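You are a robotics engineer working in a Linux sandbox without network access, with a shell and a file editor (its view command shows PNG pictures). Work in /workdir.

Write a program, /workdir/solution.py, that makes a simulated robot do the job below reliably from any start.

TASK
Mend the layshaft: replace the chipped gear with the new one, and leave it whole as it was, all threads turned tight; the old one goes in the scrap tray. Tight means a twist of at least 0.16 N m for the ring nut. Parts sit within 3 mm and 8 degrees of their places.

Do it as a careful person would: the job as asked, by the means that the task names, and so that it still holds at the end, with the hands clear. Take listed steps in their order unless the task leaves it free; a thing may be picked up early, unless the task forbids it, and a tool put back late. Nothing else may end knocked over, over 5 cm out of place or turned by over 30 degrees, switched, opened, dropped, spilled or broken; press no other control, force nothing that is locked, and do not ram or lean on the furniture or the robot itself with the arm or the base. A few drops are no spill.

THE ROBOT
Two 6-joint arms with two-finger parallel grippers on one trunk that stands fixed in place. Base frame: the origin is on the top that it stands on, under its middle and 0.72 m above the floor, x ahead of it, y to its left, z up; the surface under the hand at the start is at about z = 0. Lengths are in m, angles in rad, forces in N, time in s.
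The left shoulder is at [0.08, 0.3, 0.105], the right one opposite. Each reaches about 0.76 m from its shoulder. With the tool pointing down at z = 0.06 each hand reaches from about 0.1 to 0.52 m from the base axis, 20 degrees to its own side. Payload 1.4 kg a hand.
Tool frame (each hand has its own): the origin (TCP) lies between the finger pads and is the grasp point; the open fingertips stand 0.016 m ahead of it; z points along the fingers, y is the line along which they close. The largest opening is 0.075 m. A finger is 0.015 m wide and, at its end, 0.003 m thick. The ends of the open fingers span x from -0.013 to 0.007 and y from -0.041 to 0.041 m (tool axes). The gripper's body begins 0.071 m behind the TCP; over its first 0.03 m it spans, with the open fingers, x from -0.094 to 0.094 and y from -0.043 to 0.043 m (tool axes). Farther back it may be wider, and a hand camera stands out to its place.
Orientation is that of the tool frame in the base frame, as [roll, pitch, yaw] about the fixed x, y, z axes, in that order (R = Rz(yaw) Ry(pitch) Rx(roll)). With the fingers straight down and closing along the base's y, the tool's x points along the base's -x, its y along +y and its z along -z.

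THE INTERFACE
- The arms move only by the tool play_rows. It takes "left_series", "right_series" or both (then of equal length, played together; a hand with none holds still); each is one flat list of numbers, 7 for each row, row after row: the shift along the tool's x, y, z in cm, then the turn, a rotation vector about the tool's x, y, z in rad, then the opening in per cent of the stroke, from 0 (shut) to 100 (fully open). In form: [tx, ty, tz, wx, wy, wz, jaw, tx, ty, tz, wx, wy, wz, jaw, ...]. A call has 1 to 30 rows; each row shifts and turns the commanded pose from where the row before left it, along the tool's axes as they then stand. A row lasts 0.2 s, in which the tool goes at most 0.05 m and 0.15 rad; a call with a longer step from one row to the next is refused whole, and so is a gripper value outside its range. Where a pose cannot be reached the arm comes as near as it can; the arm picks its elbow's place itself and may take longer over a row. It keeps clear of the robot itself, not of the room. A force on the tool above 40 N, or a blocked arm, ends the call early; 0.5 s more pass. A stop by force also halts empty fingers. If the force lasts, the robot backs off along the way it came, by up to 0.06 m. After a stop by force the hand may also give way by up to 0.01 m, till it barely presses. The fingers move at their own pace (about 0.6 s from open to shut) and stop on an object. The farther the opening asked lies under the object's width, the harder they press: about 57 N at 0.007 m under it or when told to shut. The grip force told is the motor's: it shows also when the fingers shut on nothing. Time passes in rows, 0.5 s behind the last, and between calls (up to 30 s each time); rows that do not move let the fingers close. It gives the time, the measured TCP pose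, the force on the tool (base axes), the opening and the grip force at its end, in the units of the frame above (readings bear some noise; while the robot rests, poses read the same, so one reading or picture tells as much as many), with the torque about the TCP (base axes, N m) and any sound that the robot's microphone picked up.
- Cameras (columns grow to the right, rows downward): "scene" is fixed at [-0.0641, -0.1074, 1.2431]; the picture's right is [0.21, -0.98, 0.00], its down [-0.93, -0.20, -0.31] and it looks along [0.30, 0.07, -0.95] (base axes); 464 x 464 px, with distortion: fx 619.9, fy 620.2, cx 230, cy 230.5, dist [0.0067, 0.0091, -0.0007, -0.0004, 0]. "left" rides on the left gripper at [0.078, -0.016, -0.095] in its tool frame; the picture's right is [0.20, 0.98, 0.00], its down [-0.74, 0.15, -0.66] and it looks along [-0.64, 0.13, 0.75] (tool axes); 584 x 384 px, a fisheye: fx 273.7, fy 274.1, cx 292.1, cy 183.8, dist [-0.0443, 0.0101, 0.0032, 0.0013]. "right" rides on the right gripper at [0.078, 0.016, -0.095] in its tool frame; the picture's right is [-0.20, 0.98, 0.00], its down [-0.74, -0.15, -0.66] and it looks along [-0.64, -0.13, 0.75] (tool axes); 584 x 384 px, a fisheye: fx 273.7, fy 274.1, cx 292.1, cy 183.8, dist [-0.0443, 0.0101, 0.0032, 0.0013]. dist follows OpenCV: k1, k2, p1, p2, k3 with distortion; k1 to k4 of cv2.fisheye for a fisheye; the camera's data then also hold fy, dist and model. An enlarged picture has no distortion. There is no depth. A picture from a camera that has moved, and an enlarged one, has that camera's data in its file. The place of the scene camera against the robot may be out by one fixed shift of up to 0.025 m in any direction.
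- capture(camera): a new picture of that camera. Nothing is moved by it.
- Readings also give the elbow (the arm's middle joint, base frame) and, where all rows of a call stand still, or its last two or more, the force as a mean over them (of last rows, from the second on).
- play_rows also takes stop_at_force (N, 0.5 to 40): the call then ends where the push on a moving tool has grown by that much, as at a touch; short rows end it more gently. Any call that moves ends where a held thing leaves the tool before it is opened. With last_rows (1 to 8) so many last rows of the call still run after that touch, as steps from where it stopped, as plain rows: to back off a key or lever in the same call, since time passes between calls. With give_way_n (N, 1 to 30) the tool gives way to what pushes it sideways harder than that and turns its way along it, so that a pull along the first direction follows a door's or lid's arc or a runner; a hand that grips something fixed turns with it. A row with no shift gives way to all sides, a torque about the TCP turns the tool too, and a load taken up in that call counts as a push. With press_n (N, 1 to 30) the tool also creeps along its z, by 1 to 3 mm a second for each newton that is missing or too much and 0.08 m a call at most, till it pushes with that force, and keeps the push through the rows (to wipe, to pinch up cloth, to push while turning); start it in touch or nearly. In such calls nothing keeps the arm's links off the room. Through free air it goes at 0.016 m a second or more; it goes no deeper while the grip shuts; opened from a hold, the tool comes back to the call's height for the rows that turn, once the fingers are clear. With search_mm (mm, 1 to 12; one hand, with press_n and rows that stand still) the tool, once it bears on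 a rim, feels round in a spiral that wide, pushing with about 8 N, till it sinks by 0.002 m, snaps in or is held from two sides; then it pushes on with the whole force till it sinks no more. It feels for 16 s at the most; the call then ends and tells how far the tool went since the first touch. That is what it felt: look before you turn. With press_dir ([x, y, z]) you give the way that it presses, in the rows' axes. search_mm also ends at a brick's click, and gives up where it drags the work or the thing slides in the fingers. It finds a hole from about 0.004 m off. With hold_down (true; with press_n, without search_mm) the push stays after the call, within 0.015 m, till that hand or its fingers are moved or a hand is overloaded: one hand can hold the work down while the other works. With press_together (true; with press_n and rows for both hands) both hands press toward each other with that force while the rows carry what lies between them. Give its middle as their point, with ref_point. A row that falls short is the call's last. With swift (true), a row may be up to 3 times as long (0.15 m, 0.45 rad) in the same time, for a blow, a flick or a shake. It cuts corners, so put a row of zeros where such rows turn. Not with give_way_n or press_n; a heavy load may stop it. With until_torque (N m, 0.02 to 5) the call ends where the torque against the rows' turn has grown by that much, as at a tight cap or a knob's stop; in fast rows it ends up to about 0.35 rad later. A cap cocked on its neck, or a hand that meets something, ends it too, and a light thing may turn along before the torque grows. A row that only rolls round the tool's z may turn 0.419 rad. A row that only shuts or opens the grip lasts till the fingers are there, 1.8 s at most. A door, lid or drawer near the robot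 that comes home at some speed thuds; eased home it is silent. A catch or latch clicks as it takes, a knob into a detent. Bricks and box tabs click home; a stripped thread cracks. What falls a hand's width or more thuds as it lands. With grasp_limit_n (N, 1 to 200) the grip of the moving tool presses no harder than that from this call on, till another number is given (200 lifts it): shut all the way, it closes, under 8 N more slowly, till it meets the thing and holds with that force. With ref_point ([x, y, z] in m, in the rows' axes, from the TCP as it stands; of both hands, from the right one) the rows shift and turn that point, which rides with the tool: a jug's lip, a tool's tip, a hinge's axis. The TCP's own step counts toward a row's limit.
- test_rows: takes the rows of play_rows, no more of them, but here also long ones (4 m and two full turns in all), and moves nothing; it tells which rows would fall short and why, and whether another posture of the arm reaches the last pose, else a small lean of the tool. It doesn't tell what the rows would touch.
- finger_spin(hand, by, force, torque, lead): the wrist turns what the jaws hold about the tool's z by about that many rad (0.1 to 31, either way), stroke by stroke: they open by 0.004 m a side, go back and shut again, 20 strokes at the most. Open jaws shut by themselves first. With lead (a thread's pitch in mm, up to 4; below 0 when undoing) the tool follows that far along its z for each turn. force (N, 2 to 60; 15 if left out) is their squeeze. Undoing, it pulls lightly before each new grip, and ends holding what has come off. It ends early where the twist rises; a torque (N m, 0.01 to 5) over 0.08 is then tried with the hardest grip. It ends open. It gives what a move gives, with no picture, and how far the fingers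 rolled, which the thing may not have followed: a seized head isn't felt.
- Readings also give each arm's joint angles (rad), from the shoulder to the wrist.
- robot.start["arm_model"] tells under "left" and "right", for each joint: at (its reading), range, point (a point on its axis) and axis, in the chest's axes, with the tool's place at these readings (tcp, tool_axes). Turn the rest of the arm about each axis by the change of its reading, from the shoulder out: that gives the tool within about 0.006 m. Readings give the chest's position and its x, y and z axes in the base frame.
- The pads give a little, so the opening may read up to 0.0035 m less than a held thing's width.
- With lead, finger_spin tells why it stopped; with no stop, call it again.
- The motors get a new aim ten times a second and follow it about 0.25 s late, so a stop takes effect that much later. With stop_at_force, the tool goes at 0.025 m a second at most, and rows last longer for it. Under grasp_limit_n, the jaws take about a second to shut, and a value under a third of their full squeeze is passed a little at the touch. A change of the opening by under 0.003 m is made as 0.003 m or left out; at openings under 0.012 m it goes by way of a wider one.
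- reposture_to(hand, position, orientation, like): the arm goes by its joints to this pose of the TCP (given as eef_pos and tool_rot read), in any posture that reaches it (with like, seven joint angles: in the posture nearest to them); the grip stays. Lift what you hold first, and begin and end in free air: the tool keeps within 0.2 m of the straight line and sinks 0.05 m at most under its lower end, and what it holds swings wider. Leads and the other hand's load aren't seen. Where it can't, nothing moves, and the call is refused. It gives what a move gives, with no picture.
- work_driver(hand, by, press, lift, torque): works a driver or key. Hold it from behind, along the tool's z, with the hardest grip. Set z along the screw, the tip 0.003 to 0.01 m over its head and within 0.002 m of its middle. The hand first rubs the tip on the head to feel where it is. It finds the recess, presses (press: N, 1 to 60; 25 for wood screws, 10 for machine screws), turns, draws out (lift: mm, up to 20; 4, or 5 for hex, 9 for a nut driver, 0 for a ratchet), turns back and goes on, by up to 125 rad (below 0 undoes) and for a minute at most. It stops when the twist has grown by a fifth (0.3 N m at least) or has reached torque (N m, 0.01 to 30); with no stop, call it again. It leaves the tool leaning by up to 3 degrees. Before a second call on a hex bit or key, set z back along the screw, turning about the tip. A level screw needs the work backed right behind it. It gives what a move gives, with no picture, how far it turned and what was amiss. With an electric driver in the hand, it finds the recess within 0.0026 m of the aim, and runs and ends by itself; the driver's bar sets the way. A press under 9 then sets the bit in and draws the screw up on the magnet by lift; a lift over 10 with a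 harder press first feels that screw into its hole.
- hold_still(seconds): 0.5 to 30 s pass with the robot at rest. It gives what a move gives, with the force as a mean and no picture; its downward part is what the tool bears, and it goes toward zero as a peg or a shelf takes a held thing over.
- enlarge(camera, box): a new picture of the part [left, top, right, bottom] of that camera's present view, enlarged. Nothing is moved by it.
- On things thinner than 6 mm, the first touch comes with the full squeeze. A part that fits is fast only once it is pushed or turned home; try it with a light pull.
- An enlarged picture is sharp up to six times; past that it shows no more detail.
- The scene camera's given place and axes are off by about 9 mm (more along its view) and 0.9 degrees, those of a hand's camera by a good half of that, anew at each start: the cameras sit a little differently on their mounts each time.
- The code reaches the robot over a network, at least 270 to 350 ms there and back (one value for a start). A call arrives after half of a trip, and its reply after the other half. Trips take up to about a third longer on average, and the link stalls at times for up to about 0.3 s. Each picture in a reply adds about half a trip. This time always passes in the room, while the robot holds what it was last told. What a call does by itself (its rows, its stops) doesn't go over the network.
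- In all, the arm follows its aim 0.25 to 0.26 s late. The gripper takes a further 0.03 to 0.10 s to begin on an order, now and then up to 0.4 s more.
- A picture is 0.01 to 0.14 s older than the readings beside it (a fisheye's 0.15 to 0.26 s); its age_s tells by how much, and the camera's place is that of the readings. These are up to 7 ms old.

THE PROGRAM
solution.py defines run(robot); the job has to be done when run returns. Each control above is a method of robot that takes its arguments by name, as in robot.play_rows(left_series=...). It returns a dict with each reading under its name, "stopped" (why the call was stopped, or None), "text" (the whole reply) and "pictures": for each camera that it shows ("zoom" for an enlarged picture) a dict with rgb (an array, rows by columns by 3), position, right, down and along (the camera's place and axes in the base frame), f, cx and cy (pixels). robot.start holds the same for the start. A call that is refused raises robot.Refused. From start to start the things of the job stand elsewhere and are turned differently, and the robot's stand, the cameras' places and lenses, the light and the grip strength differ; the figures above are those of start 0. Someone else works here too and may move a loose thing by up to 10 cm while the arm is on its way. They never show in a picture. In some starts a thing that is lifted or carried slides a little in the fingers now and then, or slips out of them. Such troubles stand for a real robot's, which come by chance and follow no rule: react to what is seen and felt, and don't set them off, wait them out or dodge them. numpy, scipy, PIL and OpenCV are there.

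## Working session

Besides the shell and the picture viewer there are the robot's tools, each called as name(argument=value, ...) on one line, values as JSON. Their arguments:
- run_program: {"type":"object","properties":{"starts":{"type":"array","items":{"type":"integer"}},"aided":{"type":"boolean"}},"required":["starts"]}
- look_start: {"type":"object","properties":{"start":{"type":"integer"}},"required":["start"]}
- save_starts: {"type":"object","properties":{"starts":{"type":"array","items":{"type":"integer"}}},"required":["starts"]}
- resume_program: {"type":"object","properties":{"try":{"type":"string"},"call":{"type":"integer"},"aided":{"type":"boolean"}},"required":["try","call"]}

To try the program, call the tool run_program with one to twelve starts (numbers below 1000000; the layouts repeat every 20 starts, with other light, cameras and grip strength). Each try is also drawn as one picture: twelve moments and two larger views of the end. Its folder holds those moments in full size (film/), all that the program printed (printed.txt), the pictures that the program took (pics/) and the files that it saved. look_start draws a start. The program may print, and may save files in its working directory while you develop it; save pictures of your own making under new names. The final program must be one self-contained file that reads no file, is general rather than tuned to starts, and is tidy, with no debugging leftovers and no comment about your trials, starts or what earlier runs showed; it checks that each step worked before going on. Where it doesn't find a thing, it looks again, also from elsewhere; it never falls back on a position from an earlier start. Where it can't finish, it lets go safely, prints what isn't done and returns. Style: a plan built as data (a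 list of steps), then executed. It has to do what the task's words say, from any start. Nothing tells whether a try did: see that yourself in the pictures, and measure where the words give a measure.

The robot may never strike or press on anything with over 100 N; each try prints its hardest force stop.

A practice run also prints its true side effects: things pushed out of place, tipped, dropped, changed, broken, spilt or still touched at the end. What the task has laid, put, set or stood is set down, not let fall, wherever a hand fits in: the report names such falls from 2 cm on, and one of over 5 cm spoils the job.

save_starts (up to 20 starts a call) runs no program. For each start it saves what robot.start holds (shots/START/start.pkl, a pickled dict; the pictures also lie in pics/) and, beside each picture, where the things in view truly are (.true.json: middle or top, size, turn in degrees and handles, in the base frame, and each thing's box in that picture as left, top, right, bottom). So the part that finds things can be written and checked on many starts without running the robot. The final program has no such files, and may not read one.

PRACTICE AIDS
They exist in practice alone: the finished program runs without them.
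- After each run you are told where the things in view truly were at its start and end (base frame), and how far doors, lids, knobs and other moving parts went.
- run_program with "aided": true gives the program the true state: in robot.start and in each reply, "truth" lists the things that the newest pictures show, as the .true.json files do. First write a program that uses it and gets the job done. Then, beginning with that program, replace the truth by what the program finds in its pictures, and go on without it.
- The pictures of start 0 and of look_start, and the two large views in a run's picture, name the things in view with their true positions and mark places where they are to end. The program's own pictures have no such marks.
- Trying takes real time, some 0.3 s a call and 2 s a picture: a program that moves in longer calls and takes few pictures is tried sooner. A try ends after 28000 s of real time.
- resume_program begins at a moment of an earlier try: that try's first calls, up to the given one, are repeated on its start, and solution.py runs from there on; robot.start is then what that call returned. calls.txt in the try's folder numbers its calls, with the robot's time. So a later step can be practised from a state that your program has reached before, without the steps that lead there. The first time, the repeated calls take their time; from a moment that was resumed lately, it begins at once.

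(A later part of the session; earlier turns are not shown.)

run_program(starts=[14,2], aided=true)

```text
start 14: the program crashed; ended at 1 s after 3 calls; force stops 0; side effects: none; picture: runs/003_start14/film.png
truly, at the start (base frame, m): large gear middle [0.32, 0.05, 0.052], turned -90.0 degrees; new gear middle [0.319, -0.067, 0.018], turned 175.0 degrees; small gear middle [0.32, 0.05, 0.096], turned -90.0 degrees; shaft bearing middle [0.32, 0.05, 0.108], turned -90.0 degrees; ring nut middle [0.32, 0.05, 0.119], turned -90.0 degrees; chipped gear middle [0.32, 0.05, 0.074], turned -90.0 degrees; scrap tray top [0.34, -0.24, 0.016], turned -90.0 degrees; scrap tray middle [0.34, -0.24, 0.026], turned -90.0 degrees; gearbox board middle [0.325, 0.05, 0.01], turned -90.0 degrees; splined shaft middle [0.32, 0.05, 0.069], turned -90.0 degrees; mudguard middle [0.503, -0.598, 0.069], turned -90.0 degrees; leaflet middle [0.607, 0.006, 0.133], turned -91.0 degrees; old engine middle [0.336, -0.706, 0.132], turned -90.0 degrees
truly, at the end (base frame, m): large gear middle [0.32, 0.05, 0.052], turned -90.0 degrees; new gear middle [0.319, -0.067, 0.018], turned 175.0 degrees; small gear middle [0.32, 0.05, 0.096], turned -90.0 degrees; shaft bearing middle [0.32, 0.05, 0.108], turned -90.0 degrees; ring nut middle [0.32, 0.05, 0.119], turned -90.0 degrees; chipped gear middle [0.32, 0.05, 0.074], turned -90.0 degrees; scrap tray top [0.34, -0.24, 0.016], turned -90.0 degrees; scrap tray middle [0.34, -0.24, 0.026], turned -90.0 degrees; gearbox board middle [0.325, 0.05, 0.01], turned -90.0 degrees; splined shaft middle [0.32, 0.05, 0.069], turned -90.0 degrees; mudguard middle [0.503, -0.598, 0.069], turned -90.0 degrees; leaflet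 middle [0.607, 0.006, 0.133], turned -91.0 degrees; old engine middle [0.336, -0.706, 0.132], turned -90.0 degrees
: [0.09, 0.102]}, {'name': 'shaft bearing', 'centre': [0.32, 0.05, 0.108], 'size': [0.035, 0.035, 0.011], 'yaw': -90.0, 'tilt': 0, 'foot_top_z': [0.102, 0.113]}, {'name': 'ring nut', 'centre': [0.32, 0.05, 0.119], 'size': [0.028, 0.028, 0.011], 'yaw': -90.0, 'tilt': 0, 'foot_top_z': [0.114, 0.125]}, {'name': 'chipped gear', 'centre': [0.32, 0.05, 0.074], 'size': [0.051, 0.051, 0.012], 'yaw': -90.0, 'tilt': 0, 'foot_top_z': [0.068, 0.08]}, {'name': 'scrap tray', 'top': [0.34, -0.24, 0.016], 'size': [0.116, 0.096], 'yaw': -90.0}, {'name': 'scrap tray', 'centre': [0.34, -0.24, 0.026], 'size': [0.13, 0.11, 0.028], 'yaw': -90.0, 'tilt': 0, 'foot_top_z': [0.012, 0.04]}, {'name': 'gearbox board', 'centre': [0.325, 0.05, 0.01], 'size': [0.8, 0.29, 0.019], 'yaw': -90.0, 'tilt': 0, 'foot_top_z': [0.0, 0.019]}, {'name': 'splined shaft', 'centre': [0.32, 0.05, 0.069], 'size': [0.14, 0.12, 0.114], 'yaw': -90.0, 'tilt': 0, 'foot_top_z': [0.012, 0.126]}, {'name': 'mudguard', 'centre': [0.503, -0.598, 0.069], 'size': [0.232, 0.242, 0.137], 'yaw': -90.0, 'tilt': 0, 'foot_top_z': [0.0, 0.138]}, {'name': 'leaflet', 'centre': [0.607, 0.006, 0.133], 'size': [0.42, 0.193, 0.265], 'yaw': -91.0, 'tilt': 0, 'foot_top_z': [0.0, 0.265]}, {'name': 'old engine', 'centre': [0.336, -0.706, 0.132], 'size': [0.566, 0.553, 0.263], 'yaw': -90.0, 'tilt': 0, 'foot_top_z': [0.0, 0.264]}]
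{'position': array([0.0124, 0.0301, 0.9372]), 'right': array([-0.1807, -0.9835,  0.    ]), 'down': array([-0.9221,  0.1694, -0.3479]), 'along': array([ 0.3422, -0.0629, -0.9375]), 'f': 2583.2, 'cx': 448.4, 'cy': 172.6, 'age_s': 0.058, 'rgb': (464, 464, 3)}
{'position': array([0.0124, 0.0301, 0.9372]), 'right': array([-0.1807, -0.9835,  0.    ]), 'down': array([-0.9221,  0.1694, -0.3479]), 'along': array([ 0.3422, -0.0629, -0.9375]), 'f': 4644.6, 'cx': 46.4, 'cy': 134.4, 'age_s': 0.089, 'rgb': (464, 464, 3)}
{'position': array([0.0124, 0.0301, 0.9372]), 'right': array([-0.1807, -0.9835,  0.    ]), 'down': array([-0.9221,  0.1694, -0.3479]), 'along': array([ 0.3422, -0.0629, -0.9375]), 'f': 969.0, 'cx': 316.8, 'cy': 454.0, 'age_s': 0.054, 'rgb': (464, 464, 3)}
Traceback (most recent call last):
  File "solution.py", line 15, in run
    l=T['leaflet']['box']
      ~~~~~~~~~~~~^^^^^^^
KeyError: 'box'

start 2: the program crashed; ended at 2 s after 3 calls; force stops 0; side effects: none; picture: runs/003_start2/film.png
truly, at the start (base frame, m): large gear middle [0.32, 0.05, 0.052], turned -90.0 degrees; new gear middle [0.444, -0.122, 0.018], turned 86.0 degrees; small gear middle [0.32, 0.05, 0.096], turned -90.0 degrees; bronze spacer middle [0.32, 0.05, 0.063], turned -90.0 degrees; bronze spacer middle [0.32, 0.05, 0.085], turned -90.0 degrees; shaft bearing middle [0.32, 0.05, 0.108], turned -90.0 degrees; ring nut middle [0.32, 0.05, 0.119], turned -90.0 degrees; chipped gear middle [0.32, 0.05, 0.074], turned -90.0 degrees; scrap tray top [0.34, -0.24, 0.016], turned -90.0 degrees; scrap tray middle [0.34, -0.24, 0.026], turned -90.0 degrees; gearbox board middle [0.325, 0.05, 0.01], turned -90.0 degrees; splined shaft middle [0.32, 0.05, 0.069], turned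 -90.0 degrees; mudguard middle [0.503, -0.598, 0.069], turned -90.0 degrees; leaflet middle [0.61, 0.0, 0.133], turned -92.0 degrees; old engine middle [0.336, -0.706, 0.132], turned -90.0 degrees; polish pot middle [0.656, -0.645, 0.015], turned -90.0 degrees
truly, at the end (base frame, m): large gear middle [0.32, 0.05, 0.052], turned -90.0 degrees; new gear middle [0.444, -0.122, 0.018], turned 86.0 degrees; small gear middle [0.32, 0.05, 0.096], turned -90.0 degrees; bronze spacer middle [0.32, 0.05, 0.063], turned -90.0 degrees; bronze spacer middle [0.32, 0.05, 0.085], turned -90.0 degrees; shaft bearing middle [0.32, 0.05, 0.108], turned -90.0 degrees; ring nut middle [0.32, 0.05, 0.119], turned -90.0 degrees; chipped gear middle [0.32, 0.05, 0.074], turned -90.0 degrees; scrap tray top [0.34, -0.24, 0.016], turned -90.0 degrees; scrap tray middle [0.34, -0.24, 0.026], turned -90.0 degrees; gearbox board middle [0.325, 0.05, 0.01], turned -90.0 degrees; splined shaft middle [0.32, 0.05, 0.069], turned -90.0 degrees; mudguard middle [0.503, -0.598, 0.069], turned -90.0 degrees; leaflet middle [0.61, 0.0, 0.133], turned -92.0 degrees; old engine middle [0.336, -0.706, 0.132], turned -90.0 degrees; polish pot middle [0.656, -0.645, 0.015], turned -90.0 degrees
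02, 0.113]}, {'name': 'ring nut', 'centre': [0.32, 0.05, 0.119], 'size': [0.028, 0.028, 0.011], 'yaw': -90.0, 'tilt': 0, 'foot_top_z': [0.114, 0.125]}, {'name': 'chipped gear', 'centre': [0.32, 0.05, 0.074], 'size': [0.051, 0.051, 0.012], 'yaw': -90.0, 'tilt': 0, 'foot_top_z': [0.068, 0.08]}, {'name': 'scrap tray', 'top': [0.34, -0.24, 0.016], 'size': [0.116, 0.096], 'yaw': -90.0}, {'name': 'scrap tray', 'centre': [0.34, -0.24, 0.026], 'size': [0.13, 0.11, 0.028], 'yaw': -90.0, 'tilt': 0, 'foot_top_z': [0.012, 0.04]}, {'name': 'gearbox board', 'centre': [0.325, 0.05, 0.01], 'size': [0.8, 0.29, 0.019], 'yaw': -90.0, 'tilt': 0, 'foot_top_z': [0.0, 0.019]}, {'name': 'splined shaft', 'centre': [0.32, 0.05, 0.069], 'size': [0.14, 0.12, 0.114], 'yaw': -90.0, 'tilt': 0, 'foot_top_z': [0.012, 0.126]}, {'name': 'mudguard', 'centre': [0.503, -0.598, 0.069], 'size': [0.232, 0.242, 0.137], 'yaw': -90.0, 'tilt': 0, 'foot_top_z': [0.0, 0.138]}, {'name': 'leaflet', 'centre': [0.61, 0.0, 0.133], 'size': [0.42, 0.193, 0.265], 'yaw': -92.0, 'tilt': 0, 'foot_top_z': [0.0, 0.265]}, {'name': 'old engine', 'centre': [0.336, -0.706, 0.132], 'size': [0.566, 0.553, 0.263], 'yaw': -90.0, 'tilt': 0, 'foot_top_z': [0.0, 0.264]}, {'name': 'polish pot', 'centre': [0.656, -0.645, 0.015], 'size': [0.042, 0.063, 0.03], 'yaw': -90.0, 'tilt': 0, 'foot_top_z': [0.0, 0.03]}]
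{'position': array([-0.493 , -0.7701,  0.4629]), 'right': array([ 0.6728, -0.7399,  0.    ]), 'down': array([-0.183 , -0.1664, -0.9689]), 'along': array([ 0.7169,  0.6518, -0.2474]), 'f': 3194.8, 'cx': 391.6, 'cy': -18.0, 'age_s': 0.039, 'rgb': (464, 464, 3)}
{'position': array([-0.493 , -0.7701,  0.4629]), 'right': array([ 0.6728, -0.7399,  0.    ]), 'down': array([-0.183 , -0.1664, -0.9689]), 'along': array([ 0.7169,  0.6518, -0.2474]), 'f': 5749.7, 'cx': -482.2, 'cy': -486.7, 'age_s': 0.031, 'rgb': (464, 464, 3)}
{'position': array([-0.493 , -0.7701,  0.4629]), 'right': array([ 0.6728, -0.7399,  0.    ]), 'down': array([-0.183 , -0.1664, -0.9689]), 'along': array([ 0.7169,  0.6518, -0.2474]), 'f': 1198.7, 'cx': 83.1, 'cy': 242.4, 'age_s': 0.027, 'rgb': (464, 464, 3)}
Traceback (most recent call last):
  File "solution.py", line 15, in run
    l=T['leaflet']['box']
      ~~~~~~~~~~~~^^^^^^^
KeyError: 'box'
```

```bash
cd /workdir; ls -R runs/003_start14; cat runs/003_start14/calls.txt; python3 -c "
from PIL import Image
import glob
W=Image.new('RGB',(464*3,464*2))
for j,s in enumerate((14,2)):
  for i,f in enumerate(sorted(glob.glob(f'runs/003_start{s}/pics/*zoom*.png'))):
    W.paste(Image.open(f),(i*464,j*464))
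W.save('m0.png')"
```

```text
runs/003_start14:
calls.txt
film
film.png
pics
printed.txt
solution.py

runs/003_start14/film:
00_0s.png
01_0s.png
02_0s.png
03_0s.png
04_0s.png
05_0s.png
06_1s.png
07_1s.png
08_1s.png
09_1s.png
10_1s.png
11_1s.png

runs/003_start14/pics:
000_left.json
000_left.png
000_right.json
000_right.png
000_scene.json
000_scene.png
001_zoom.json
001_zoom.png
002_zoom.json
002_zoom.png
003_zoom.json
003_zoom.png
1 0.2 s enlarge
2 0.6 s enlarge
3 1.1 s enlarge
```

View /workdir/m0.png

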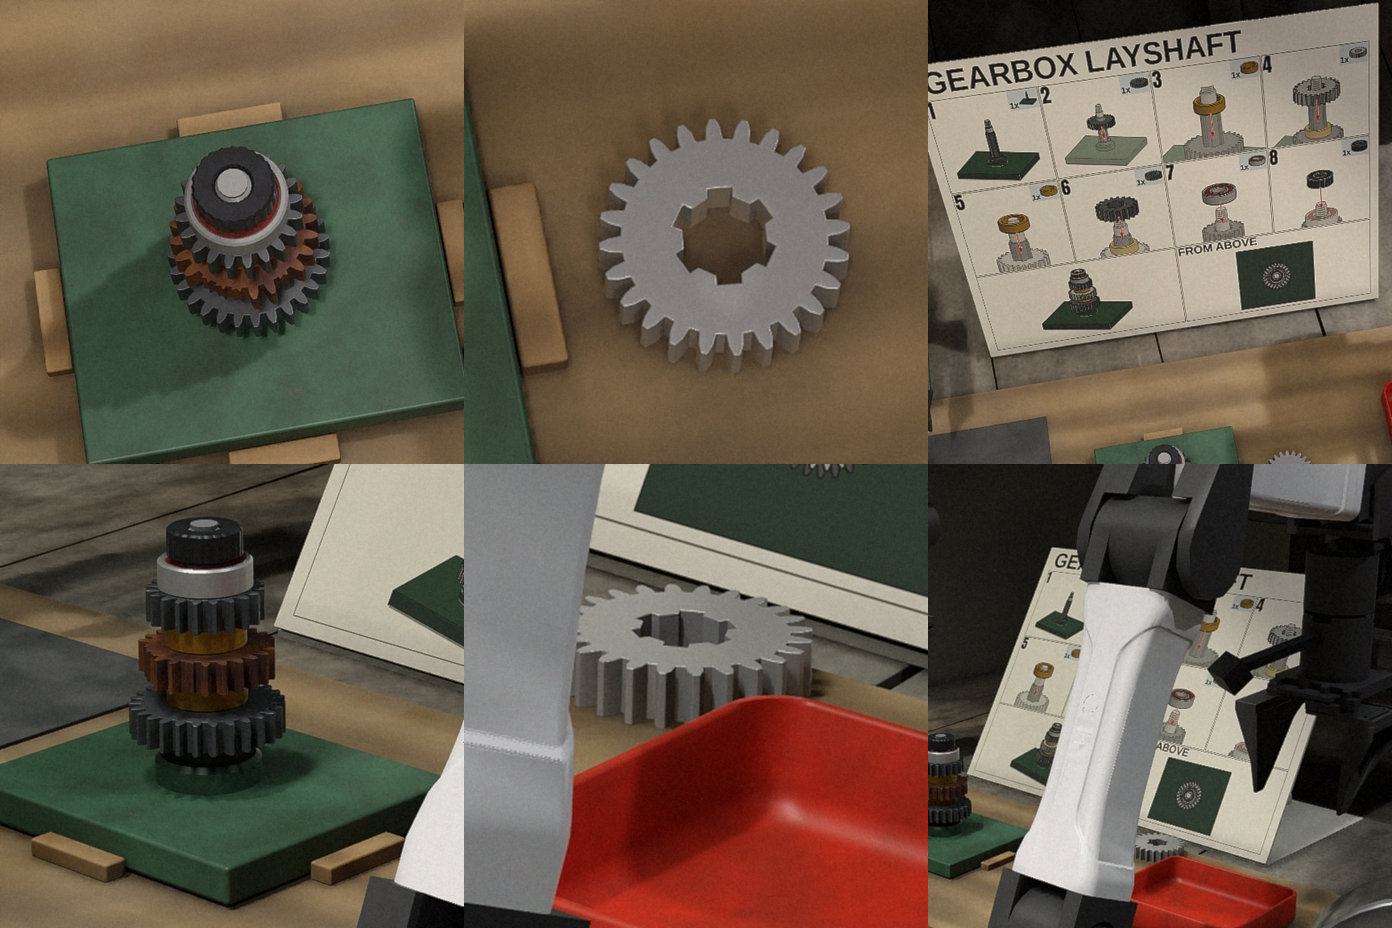

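```bash
cd /workdir; mkdir -p dev; cat > dev/kin.py <<'EOF'
import numpy as np, pickle
from scipy.spatial.transform import Rotation as Rot
from scipy.optimize import least_squares
class Arm:
    def __init__(s,m,chest=(0,0,0.105)):
        k=[0,1,3,4,5,6]
        s.at=np.array(m['at'])[k]; s.rng=np.array(m['range'])[k]
        s.pt=np.array(m['point'])[k]+chest; s.ax=np.array(m['axis'])[k]
        s.ax/=np.linalg.norm(s.ax,axis=1)[:,None]
        s.tcp=np.array(m['tcp'])+chest
        s.R0=Rot.from_matrix(np.array(m['tool_axes']).T).as_matrix()
    def fk(s,q):
        R=np.eye(3);t=np.zeros(3)
        for i in range(6):
            Ri=Rot.from_rotvec(s.ax[i]*(q[i]-s.at[i])).as_matrix()
            t=t+R@(s.pt[i]-Ri@s.pt[i]);R=R@Ri
        return R@s.tcp+t,R@s.R0
    def ik(s,p,R,q0=None,bound=False):
        q0=s.at if q0 is None else q0
        def f(q):
            a,b=s.fk(q)
            return np.r_[a-p,0.2*Rot.from_matrix(b@R.T).as_rotvec()]
        r=least_squares(f,q0)
        return r.x,np.linalg.norm(r.fun)
def tool(yaw,pitch=0):
    D=np.diag([-1.,1,-1])
    return Rot.from_euler('z',yaw).as_matrix()@Rot.from_euler('y',-pitch).as_matrix()@D
if __name__=='__main__':
    for i in range(20):
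        d=pickle.load(open(f'shots/{i}/start.pkl','rb'))
        p=d['pictures']['left']
        R=Rot.from_euler('xyz',d['left_tool_rot']).as_matrix()
        print(i,d['chest position'],np.round(R.T@(p['position']-d['left_eef_pos']),4),np.round(R.T@p['along'],3),p['f'],p['cx'],p['cy'],p['dist'],p['rgb'].shape,d['pictures']['scene']['f'], np.round(d['pictures']['scene']['position'],2))
    d=pickle.load(open('shots/0/start.pkl','rb'))
    A=Arm(d['arm_model']['left'])
    for xy in ((.32,.05),(.32,0),(.32,-.05),(.27,-.05)):
      for z in (0.13,0.15):
        print(xy,z)
        for yaw in range(-150,91,30):
            q,e=A.ik(np.r_[xy,z],tool(np.radians(yaw)),np.r_[0.8,A.at[1:5],np.radians(yaw+45)])
            print('   ',yaw,np.round(q,2),round(e,4),'ok' if (q>A.rng[:,0]).all() and (q<A.rng[:,1]).all() else 'NO')
EOF
python3 dev/kin.py
```

```text
0 [0.0, -0.0, 0.105] [ 0.0777 -0.0157 -0.095 ] [-0.643  0.134  0.754] 273.7 292.1 183.8 [-0.0443  0.0101  0.0032  0.0013] (384, 584, 3) 619.9 [-0.06 -0.11  1.24]
1 [-0.0, 0.0002, 0.1051] [ 0.0775 -0.0166 -0.0949] [-0.643  0.133  0.754] 273.7 292.1 183.8 [-0.0443  0.0101  0.0032  0.0013] (384, 584, 3) 445.6 [ 0.04 -0.1   1.  ]
2 [0.0, 0.0001, 0.105] [ 0.0777 -0.0166 -0.0951] [-0.643  0.133  0.754] 273.7 292.1 183.8 [-0.0443  0.0101  0.0032  0.0013] (384, 584, 3) 619.9 [-0.49 -0.77  0.46]
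3 [-0.0001, -0.0001, 0.105] [ 0.0777 -0.0159 -0.0949] [-0.643  0.133  0.754] 273.7 292.1 183.8 [-0.0443  0.0101  0.0032  0.0013] (384, 584, 3) 494.1 [0.07 0.03 0.96]
4 [-0.0001, -0.0001, 0.1049] [ 0.0775 -0.0165 -0.0949] [-0.642  0.133  0.755] 273.7 292.1 183.8 [-0.0443  0.0101  0.0032  0.0013] (384, 584, 3) 576.7 [ 0.   -0.1   0.93]
5 [0.0001, -0.0, 0.1051] [ 0.078  -0.0166 -0.0947] [-0.643  0.134  0.754] 273.7 292.1 183.8 [-0.0443  0.0101  0.0032  0.0013] (384, 584, 3) 427.7 [0.11 0.01 1.01]
6 [-0.0, -0.0001, 0.105] [ 0.0777 -0.0157 -0.095 ] [-0.643  0.134  0.754] 273.7 292.1 183.8 [-0.0443  0.0101  0.0032  0.0013] (384, 584, 3) 619.9 [-0.16 -0.07  1.24]
7 [-0.0, -0.0, 0.105] [ 0.0774 -0.0159 -0.095 ] [-0.643  0.133  0.754] 273.7 292.1 183.8 [-0.0443  0.0101  0.0032  0.0013] (384, 584, 3) 619.9 [-0.03 -1.07  0.4 ]
8 [-0.0001, 0.0001, 0.105] [ 0.0777 -0.0156 -0.0947] [-0.642  0.133  0.755] 273.7 292.1 183.8 [-0.0443  0.0101  0.0032  0.0013] (384, 584, 3) 413.6 [-0.02  0.09  0.98]
9 [-0.0, 0.0, 0.1049] [ 0.0777 -0.016  -0.0946] [-0.643  0.134  0.754] 273.7 292.1 183.8 [-0.0443  0.0101  0.0032  0.0013] (384, 584, 3) 491.9 [0.02 0.02 0.94]
10 [0.0, -0.0001, 0.1049] [ 0.078  -0.0156 -0.0948] [-0.643  0.131  0.754] 273.7 292.1 183.8 [-0.0443  0.0101  0.0032  0.0013] (384, 584, 3) 619.9 [-0.77 -1.03  0.56]
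11 [-0.0001, 0.0, 0.105] [ 0.078  -0.0165 -0.095 ] [-0.643  0.135  0.754] 273.7 292.1 183.8 [-0.0443  0.0101  0.0032  0.0013] (384, 584, 3) 619.9 [-0.1   0.19  1.25]
12 [-0.0001, -0.0001, 0.1049] [ 0.0782 -0.0163 -0.0952] [-0.643  0.134  0.754] 273.7 292.1 183.8 [-0.0443  0.0101  0.0032  0.0013] (384, 584, 3) 619.9 [-0.08 -1.07  0.39]
13 [-0.0001, 0.0001, 0.1049] [ 0.0775 -0.0164 -0.0949] [-0.643  0.132  0.754] 273.7 292.1 183.8 [-0.0443  0.0101  0.0032  0.0013] (384, 584, 3) 582.0 [-0.11 -0.43  0.77]
14 [0.0001, -0.0, 0.1049] [ 0.078  -0.0157 -0.095 ] [-0.643  0.133  0.754] 273.7 292.1 183.8 [-0.0443  0.0101  0.0032  0.0013] (384, 584, 3) 500.8 [0.01 0.03 0.94]
15 [0.0, 0.0001, 0.1051] [ 0.0782 -0.0163 -0.095 ] [-0.643  0.133  0.755] 273.7 292.1 183.8 [-0.0443  0.0101  0.0032  0.0013] (384, 584, 3) 501.3 [0.05 0.09 0.97]
16 [0.0001, -0.0001, 0.1051] [ 0.0779 -0.0158 -0.0949] [-0.642  0.132  0.755] 273.7 292.1 183.8 [-0.0443  0.0101  0.0032  0.0013] (384, 584, 3) 619.9 [-0.17  0.06  1.25]
17 [0.0001, -0.0001, 0.105] [ 0.0772 -0.0161 -0.095 ] [-0.642  0.131  0.755] 273.7 292.1 183.8 [-0.0443  0.0101  0.0032  0.0013] (384, 584, 3) 542.6 [0.09 0.   0.96]
18 [-0.0003, -0.0001, 0.1049] [ 0.0781 -0.0159 -0.0949] [-0.643  0.135  0.754] 273.7 292.1 183.8 [-0.0443  0.0101  0.0032  0.0013] (384, 584, 3) 619.9 [-0.06 -0.    1.29]
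19 [-0.0001, 0.0001, 0.1051] [ 0.0786 -0.0163 -0.0951] [-0.644  0.134  0.753] 273.7 292.1 183.8 [-0.0443  0.0101  0.0032  0.0013] (384, 584, 3) 477.1 [ 0.12 -0.01  0.99]
(0.32, 0.05) 0.13
    -150 [ 0.89  0.3   1.45  1.38  1.57 -1.73] 0.0 ok
    -120 [ 0.88  0.4   1.33  1.42  1.57 -1.21] 0.0 ok
    -90 [ 0.85  0.48  1.21  1.46  1.57 -0.72] 0.0 ok
    -60 [ 0.8   0.53  1.13  1.48  1.57 -0.25] 0.0 ok
    -30 [0.74 0.53 1.13 1.48 1.57 0.22] 0.0 ok
    0 [0.69 0.49 1.2  1.46 1.57 0.69] 0.0 ok
    30 [0.65 0.41 1.32 1.42 1.57 1.18] 0.0 ok
    60 [0.64 0.31 1.44 1.39 1.57 1.69] 0.0 ok
    90 [0.67 0.23 1.55 1.36 1.57 2.24] 0.0 NO
(0.32, 0.05) 0.15
    -150 [ 0.89  0.31  1.36  1.47  1.57 -1.73] 0.0 ok
    -120 [ 0.88  0.41  1.23  1.5   1.57 -1.21] 0.0 ok
    -90 [ 0.85  0.5   1.1   1.54  1.57 -0.72] 0.0 NO
    -60 [ 0.8   0.55  1.02  1.57  1.57 -0.25] 0.0 NO
    -30 [0.74 0.55 1.01 1.57 1.57 0.22] 0.0 NO
    0 [0.69 0.5  1.09 1.55 1.57 0.69] 0.0 NO
    30 [0.65 0.42 1.22 1.51 1.57 1.18] 0.0 ok
    60 [0.64 0.32 1.35 1.47 1.57 1.69] 0.0 ok
    90 [0.67 0.23 1.46 1.44 1.57 2.24] 0.0 NO
(0.32, 0) 0.13
    -150 [ 0.97  0.48  1.21  1.45  1.57 -1.65] 0.0 ok
    -120 [ 0.96  0.58  1.05  1.51  1.57 -1.14] 0.0 ok
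    -90 [ 0.92  0.68  0.89  1.57  1.57 -0.65] 0.0 NO
    -60 [ 0.88  0.74  0.79  1.61  1.57 -0.17] 0.0 NO
    -30 [0.82 0.73 0.81 1.61 1.57 0.3 ] 0.0 NO
    0 [0.78 0.66 0.93 1.56 1.57 0.78] 0.0 NO
    30 [0.75 0.55 1.1  1.49 1.57 1.27] 0.0 ok
    60 [0.75 0.45 1.26 1.44 1.57 1.8 ] 0.0 ok
    90 [0.78 0.36 1.38 1.4  1.57 2.35] 0.0 NO
(0.32, 0) 0.15
    -150 [ 0.97  0.49  1.11  1.54  1.57 -1.65] 0.0 NO
    -120 [ 0.96  0.61  0.93  1.61  1.57 -1.14] 0.0 NO
    -90 [ 0.92  0.72  0.74  1.68  1.57 -0.65] 0.0 NO
    -60 [ 0.88  0.8   0.6   1.74  1.57 -0.17] 0.0 NO
    -30 [0.82 0.79 0.62 1.73 1.57 0.3 ] 0.0 NO
    0 [0.78 0.69 0.79 1.66 1.57 0.78] 0.0 NO
    30 [0.75 0.57 0.98 1.59 1.57 1.27] 0.0 NO
    60 [0.75 0.46 1.16 1.53 1.57 1.8 ] 0.0 ok
    90 [0.78 0.37 1.28 1.49 1.57 2.35] 0.0 NO
(0.32, -0.05) 0.13
    -150 [ 1.03  0.69  0.87  1.58  1.57 -1.59] 0.0 NO
    -120 [ 1.02  0.87  0.56  1.72  1.57 -1.07] 0.0 NO
    -90 [ 0.99  1.03  0.24  1.85  1.57 -0.58] 0.0058 NO
    -60 [ 0.94  1.04  0.24  1.83  1.57 -0.11] 0.0106 NO
    -30 [0.89 1.04 0.24 1.84 1.57 0.37] 0.0087 NO
    0 [0.86 1.03 0.24 1.87 1.57 0.86] 0.0005 NO
    30 [0.83 0.76 0.75 1.63 1.57 1.36] 0.0 NO
    60 [0.84 0.62 0.99 1.53 1.57 1.88] 0.0 ok
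    90 [0.87 0.52 1.14 1.48 1.57 2.44] 0.0 NO
(0.32, -0.05) 0.15
    -150 [ 1.03  0.74  0.71  1.7   1.57 -1.59] 0.0 NO
    -120 [ 1.02  0.99  0.24  1.9   1.57 -1.08] 0.0031 NO
    -90 [ 0.99  0.99  0.24  1.86  1.57 -0.59] 0.0134 NO
    -60 [ 0.94  1.    0.24  1.84  1.57 -0.11] 0.0183 NO
    -30 [0.89 1.   0.24 1.85 1.57 0.37] 0.0163 NO
    0 [0.85 0.99 0.24 1.88 1.57 0.86] 0.0081 NO
    30 [0.83 0.83 0.54 1.77 1.57 1.36] 0.0 NO
    60 [0.84 0.65 0.86 1.63 1.57 1.88] 0.0 NO
    90 [0.87 0.54 1.03 1.57 1.57 2.44] 0.0 NO
(0.27, -0.05) 0.13
    -150 [ 1.14  0.56  1.08  1.5   1.57 -1.48] 0.0 ok
    -120 [ 1.12  0.68  0.89  1.57  1.57 -0.97] 0.0 NO
    -90 [ 1.08  0.79  0.71  1.65  1.57 -0.49] 0.0 NO
    -60 [ 1.03  0.84  0.62  1.69  1.57 -0.02] 0.0 NO
    -30 [0.98 0.79 0.7  1.65 1.57 0.46] 0.0 NO
    0 [0.94 0.69 0.88 1.58 1.57 0.94] 0.0 NO
    30 [0.92 0.57 1.07 1.5  1.57 1.45] 0.0 ok
    60 [0.93 0.46 1.23 1.45 1.57 1.98] 0.0 ok
    90 [0.97 0.39 1.34 1.41 1.57 2.54] 0.0 NO
(0.27, -0.05) 0.15
    -150 [ 1.14  0.59  0.96  1.59  1.57 -1.48] 0.0 NO
    -120 [ 1.12  0.72  0.73  1.68  1.57 -0.97] 0.0 NO
    -90 [ 1.08  0.87  0.46  1.81  1.57 -0.49] 0.0 NO
    -60 [ 1.03  0.99  0.24  1.91  1.57 -0.02] 0.0012 NO
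    -30 [0.98 0.88 0.44 1.82 1.57 0.46] 0.0 NO
    0 [0.94 0.73 0.72 1.69 1.57 0.94] 0.0 NO
    30 [0.92 0.6  0.95 1.6  1.57 1.45] 0.0 NO
    60 [0.93 0.48 1.13 1.53 1.57 1.98] 0.0 ok
    90 [0.97 0.4  1.24 1.5  1.57 2.54] 0.0 NO
```

```bash
cd /workdir; cat > solution.py <<'EOF'
import numpy as np, time, pickle
from scipy.spatial.transform import Rotation as Rot
def tool(yaw,pitch=0):
    D=np.diag([-1.,1,-1])
    return Rot.from_euler('z',np.radians(yaw)).as_matrix()@Rot.from_euler('y',-np.radians(pitch)).as_matrix()@D
class H:
    def __init__(s,robot,side):
        s.r=robot;s.side=side;s.last=robot.start;s.jaw=100
        s.cp,s.cR=s.pose()
    def pose(s):
        return np.array(s.last[s.side+'_eef_pos']),Rot.from_euler('xyz',s.last[s.side+'_tool_rot']).as_matrix()
    def move(s,p,R,jaw=None,step=0.025,**kw):
        jaw=s.jaw if jaw is None else jaw
        p0,R0=s.pose()
        w=Rot.from_matrix(R0.T@R).as_rotvec()
        n=int(max(1,np.ceil(np.linalg.norm(p-p0)/step),np.ceil(np.linalg.norm(w)/0.12)))
        rows=[];Rk=R0
        for k in range(n):
            rows+=list(Rk.T@(p-p0)/n*100)+list(w/n)+[jaw]
            Rk=Rk@Rot.from_rotvec(w/n).as_matrix()
        t=time.time()
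        s.last=s.r.play_rows(**{s.side+'_series':[float(x) for x in rows]},**kw)
        s.jaw=jaw
        a,b=s.pose()
        print('move',n,'real %.1f'%(time.time()-t),'t',s.last['time'],'err',np.round((a-p)*1000,1),np.round(np.degrees(Rot.from_matrix(b@R.T).as_rotvec()),2),s.last['stopped'],s.last[s.side+'_force'],s.last[s.side+'_wrist_torque'],s.last[s.side+'_joint angles'],list(s.last['pictures']))
        return s.last
def run(robot):
    T={t['name']:t for t in robot.start['truth'] if 'centre' in t}
    S=np.array(T['splined shaft']['centre']);S[2]=0
    h=H(robot,'left')
    log=[]
    def cap(tag):
        t=time.time()
        r=robot.capture(camera='left');print('cap %.1f'%(time.time()-t));log.append((tag,r))
    h.move(np.r_[0.36,0.25,0.19],tool(-30,20))
    print(h.last['text'])
    h.move(S+[-0.03,0.03,0.19],tool(-45,20));cap('a')
    for i in range(3):
        h.last=robot.play_rows(left_series=[0,0,0,0,0,0,100]);print(h.pose()[0],h.last['left_force'])
    h.move(S+[-0.03,0.03,0.19],tool(-45,20))
    h.move(S+[-0.03,0.03,0.19],tool(-45,20))
    h.move(S+[0,0,0.17],tool(-45,12));cap('b')
    h.move(S+[0,0,0.17],tool(30,12));cap('c')
    h.move(S+[0,0,0.16],tool(50,0));cap('d')
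    h.move(S+[0,0,0.16],tool(50,0),jaw=50);cap('e')
    h.move(S+[0,0,0.16],tool(50,0),jaw=0);cap('f')
    t=time.time()
    r=robot.enlarge(camera='left',box=[220,60,380,220]);log.append(('z',r));print('enl %.1f'%(time.time()-t))
    print(r['text']);print({k:v for k,v in r['pictures']['zoom'].items() if k!='rgb'})
    h.move(S+[0,0,0.16],tool(50,0),jaw=100);cap('g')
    print(robot.test_rows(left_series=[0,0,-5,0,0,0,100])['text'])
    pickle.dump(log,open('log.pkl','wb'))
EOF
```

```text
(no output)
```

run_program(starts=[3], aided=true)

```text
start 3: the program ran to its end; ended at 24 s after 22 calls; force stops 0; side effects: none; picture: runs/004_start3/film.png
truly, at the start (base frame, m): large gear middle [0.32, 0.05, 0.052], turned -90.0 degrees; new gear middle [0.316, -0.079, 0.018], turned -116.0 degrees; small gear middle [0.32, 0.05, 0.096], turned -90.0 degrees; bronze spacer middle [0.32, 0.05, 0.063], turned -90.0 degrees; shaft bearing middle [0.32, 0.05, 0.108], turned -90.0 degrees; ring nut middle [0.32, 0.05, 0.119], turned -90.0 degrees; chipped gear middle [0.32, 0.05, 0.074], turned -90.0 degrees; scrap tray top [0.34, -0.24, 0.016], turned -90.0 degrees; scrap tray middle [0.34, -0.24, 0.026], turned -90.0 degrees; gearbox board middle [0.325, 0.05, 0.01], turned -90.0 degrees; splined shaft middle [0.32, 0.05, 0.069], turned -90.0 degrees; leaflet middle [0.58, 0.05, 0.133], turned -90.0 degrees; mudguard middle [0.503, -0.598, 0.069], turned -90.0 degrees; old engine middle [0.336, -0.706, 0.132], turned -90.0 degrees; polish pot middle [0.656, -0.645, 0.015], turned -90.0 degrees
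truly, at the end (base frame, m): large gear middle [0.32, 0.05, 0.052], turned -90.0 degrees; new gear middle [0.316, -0.079, 0.018], turned -116.0 degrees; small gear middle [0.32, 0.05, 0.096], turned -90.0 degrees; bronze spacer middle [0.32, 0.05, 0.085], turned -90.0 degrees; shaft bearing middle [0.32, 0.05, 0.108], turned -90.0 degrees; ring nut middle [0.32, 0.05, 0.119], turned -90.0 degrees; chipped gear middle [0.32, 0.05, 0.074], turned -90.0 degrees; scrap tray top [0.34, -0.24, 0.016], turned -90.0 degrees; splined shaft middle [0.32, 0.05, 0.069], turned -90.0 degrees; scrap tray middle [0.34, -0.24, 0.026], turned -90.0 degrees; gearbox board middle [0.325, 0.05, 0.01], turned -90.0 degrees; leaflet middle [0.58, 0.05, 0.133], turned -90.0 degrees; mudguard middle [0.503, -0.598, 0.069], turned -90.0 degrees; old engine middle [0.336, -0.706, 0.132], turned -90.0 degrees; polish pot middle [0.656, -0.645, 0.015], turned -90.0 degrees
 -0.6]
right_wrist_torque: [-0.02, -0.01, 0.03]
right_width: 0.0751
right_grasp_force: 0.1
right_joint angles: [0.003, 0.442, 0.0, 1.267, 1.442, 1.567, 0.009]
right_elbow: [0.1929, -0.299, 0.344]
left joints allow a turn about the tool's z of: [1.745, -2.618]
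chest position: [-0.0001, -0.0001, 0.105]
chest axes: [[1.0, 0.0, 0.0], [0.0, 1.0, 0.0], [0.0, 0.0, 1.0]]
move 8 real 0.8 t 4.4 err [-2.1 -0.6  2.2] [-0.62 -0.34 -0.54] None [-3.8, 3.1, -4.2] [-0.03, 0.01, -0.05] [0.766, 0.037, 0.0, 1.52, 1.225, 1.559, -0.026] []
cap 0.8
[0.2879 0.0792 0.1923] [-3.1, 2.9, -2.7]
[0.2879 0.0792 0.1923] [-2.8, 1.8, -2.9]
[0.2879 0.0792 0.1923] [-3.0, 2.0, -2.0]
move 1 real 0.3 t 9.1 err [ 0.7  0.1 -0.7] [-0.06  0.06 -0.04] None [-3.9, 4.3, -4.6] [-0.05, 0.01, -0.05] [0.759, 0.051, 0.0, 1.515, 1.227, 1.56, -0.024] []
move 1 real 0.3 t 10.2 err [ 1.  -0.6  0.4] [-0.14 -0.18  0.  ] None [-2.2, 3.2, -3.0] [-0.07, -0.03, -0.01] [0.761, 0.051, 0.0, 1.51, 1.229, 1.562, -0.023] []
move 2 real 0.4 t 11.5 err [-0.9  0.9  0.4] [-0.05  0.08 -0.03] None [-5.1, 4.4, -4.0] [-0.04, -0.05, 0.03] [0.764, 0.339, 0.0, 1.23, 1.363, 1.566, -0.019] []
cap 0.8
move 11 real 0.8 t 15.0 err [ 0.  -0.7 -0.5] [-0.03 -0.12 -0.02] None [-2.2, 1.1, -0.4] [-0.06, 0.02, -0.04] [0.745, 0.365, 0.0, 1.192, 1.518, 1.772, 1.262] []
cap 0.7
move 4 real 0.6 t 17.2 err [ 1.3  1.3 -0.2] [ 0.68 -0.08 -0.12] None [-4.6, 4.8, -4.0] [0.04, -0.08, -0.05] [0.642, 0.367, 0.0, 1.25, 1.532, 1.581, 1.513] []
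cap 0.8
move 1 real 0.4 t 18.7 err [-1.   1.2 -0.7] [-0.04  0.3   0.17] None [5.9, -4.5, 2.8] [0.04, -0.01, -0.03] [0.642, 0.354, 0.0, 1.271, 1.52, 1.567, 1.518] []
cap 0.6
move 1 real 0.4 t 20.3 err [-0.3 -0.6  1.1] [-0.13 -0.16 -0.  ] None [-4.0, 2.5, -2.8] [0.0, -0.02, -0.01] [0.646, 0.356, 0.0, 1.26, 1.522, 1.569, 1.518] []
cap 0.6
enl 0.7
3.24 times; it has an f, cx and cy of its own
{'position': array([ 0.282 , -0.0204,  0.256 ]), 'right': array([-0.881 ,  0.473 , -0.0042]), 'down': array([0.3549, 0.6668, 0.6554]), 'along': array([ 0.3129,  0.5759, -0.7553]), 'f': 886.0, 'cx': 260.9, 'cy': 457.7, 'age_s': 0.164}
move 1 real 0.5 t 22.8 err [ 0.2  0.1 -1.3] [-0.07  0.09  0.17] None [0.6, 0.3, -0.5] [0.02, 0.04, 0.02] [0.642, 0.356, 0.0, 1.269, 1.517, 1.569, 1.518] []
cap 0.8
left hand would fall short: row 1 (row 1: joint 4 at its end (1 is at the shoulder); short by 0.046 m and 0.0 rad; no clear posture reaches the last pose from here; it does with the tool turned by [-0.175, -0.209, 0.0] rad about the base axes)
```

```bash
cd /workdir; head -30 runs/004_start3/printed.txt | cut -c1-250; ls runs/004_start3 runs/004_start3/pics; cat > dev/mont.py <<'EOF'
import sys,glob
from PIL import Image, ImageDraw
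def mont(files,out,cols=3,size=None):
    ims=[Image.open(f).convert('RGB') for f in files]
    if size: ims=[i.resize((size,int(i.height*size/i.width)),Image.LANCZOS) for i in ims]
    w=max(i.width for i in ims);h=max(i.height for i in ims)
    W=Image.new('RGB',(w*min(cols,len(ims)),h*((len(ims)+cols-1)//cols)))
    d=ImageDraw.Draw(W)
    for k,i in enumerate(ims):
        W.paste(i,((k%cols)*w,(k//cols)*h)); d.text(((k%cols)*w+3,(k//cols)*h+3),files[k].split('/')[-1],fill=(255,255,0))
    W.save(out)
if __name__=='__main__':
    mont(sys.argv[3:],'/workdir/m0.png',int(sys.argv[1]),int(sys.argv[2]) or None)
EOF
python3 dev/mont.py 3 0 $(ls runs/004_start3/pics/*.png | grep -v 000_)
```

```text
move 6 real 0.7 t 1.9 err [-0.3  0.4 -1.2] [0.43 0.35 0.36] None [2.0, -0.4, 1.8] [0.05, 0.04, 0.0] [0.148, 0.01, 0.0, 1.555, 1.257, 1.454, -0.349] []
time: 1.9
left_eef_pos: [0.3597, 0.2504, 0.1888]
left_tool_rot: [3.138, 0.34, 2.623]
left_force: [2.0, -0.4, 1.8]
left_wrist_torque: [0.05, 0.04, 0.0]
left_width: 0.0751
left_grasp_force: 0.1
left_joint angles: [0.148, 0.01, 0.0, 1.555, 1.257, 1.454, -0.349]
left_elbow: [0.0821, 0.297, 0.369]
right_eef_pos: [0.3972, -0.2976, 0.1298]
right_tool_rot: [3.138, -0.01, 3.136]
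right_force: [0.4, 0.9, -0.6]
right_wrist_torque: [-0.02, -0.01, 0.03]
right_width: 0.0751
right_grasp_force: 0.1
right_joint angles: [0.003, 0.442, 0.0, 1.267, 1.442, 1.567, 0.009]
right_elbow: [0.1929, -0.299, 0.344]
left joints allow a turn about the tool's z of: [1.745, -2.618]
chest position: [-0.0001, -0.0001, 0.105]
chest axes: [[1.0, 0.0, 0.0], [0.0, 1.0, 0.0], [0.0, 0.0, 1.0]]
move 8 real 0.8 t 4.4 err [-2.1 -0.6  2.2] [-0.62 -0.34 -0.54] None [-3.8, 3.1, -4.2] [-0.03, 0.01, -0.05] [0.766, 0.037, 0.0, 1.52, 1.225, 1.559, -0.026] []
cap 0.8
[0.2879 0.0792 0.1923] [-3.1, 2.9, -2.7]
[0.2879 0.0792 0.1923] [-2.8, 1.8, -2.9]
[0.2879 0.0792 0.1923] [-3.0, 2.0, -2.0]
move 1 real 0.3 t 9.1 err [ 0.7  0.1 -0.7] [-0.06  0.06 -0.04] None [-3.9, 4.3, -4.6] [-0.05, 0.01, -0.05] [0.759, 0.051, 0.0, 1.515, 1.227, 1.56, -0.024] []
move 1 real 0.3 t 10.2 err [ 1.  -0.6  0.4] [-0.14 -0.18  0.  ] None [-2.2, 3.2, -3.0] [-0.07, -0.03, -0.01] [0.761, 0.051, 0.0, 1.51, 1.229, 1.562, -0.023] []
move 2 real 0.4 t 11.5 err [-0.9  0.9  0.4] [-0.05  0.08 -0.03] None [-5.1, 4.4, -4.0] [-0.04, -0.05, 0.03] [0.764, 0.339, 0.0, 1.23, 1.363, 1.566, -0.019] []
cap 0.8
runs/004_start3:
calls.txt
film
film.png
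log.pkl
pics
printed.txt
solution.py

runs/004_start3/pics:
000_left.json
000_left.png
000_right.json
000_right.png
000_scene.json
000_scene.png
003_left.json
003_left.png
012_left.json
012_left.png
014_left.json
014_left.png
017_left.json
017_left.png
019_left.json
019_left.png
021_left.json
021_left.png
022_zoom.json
022_zoom.png
025_left.json
025_left.png
```

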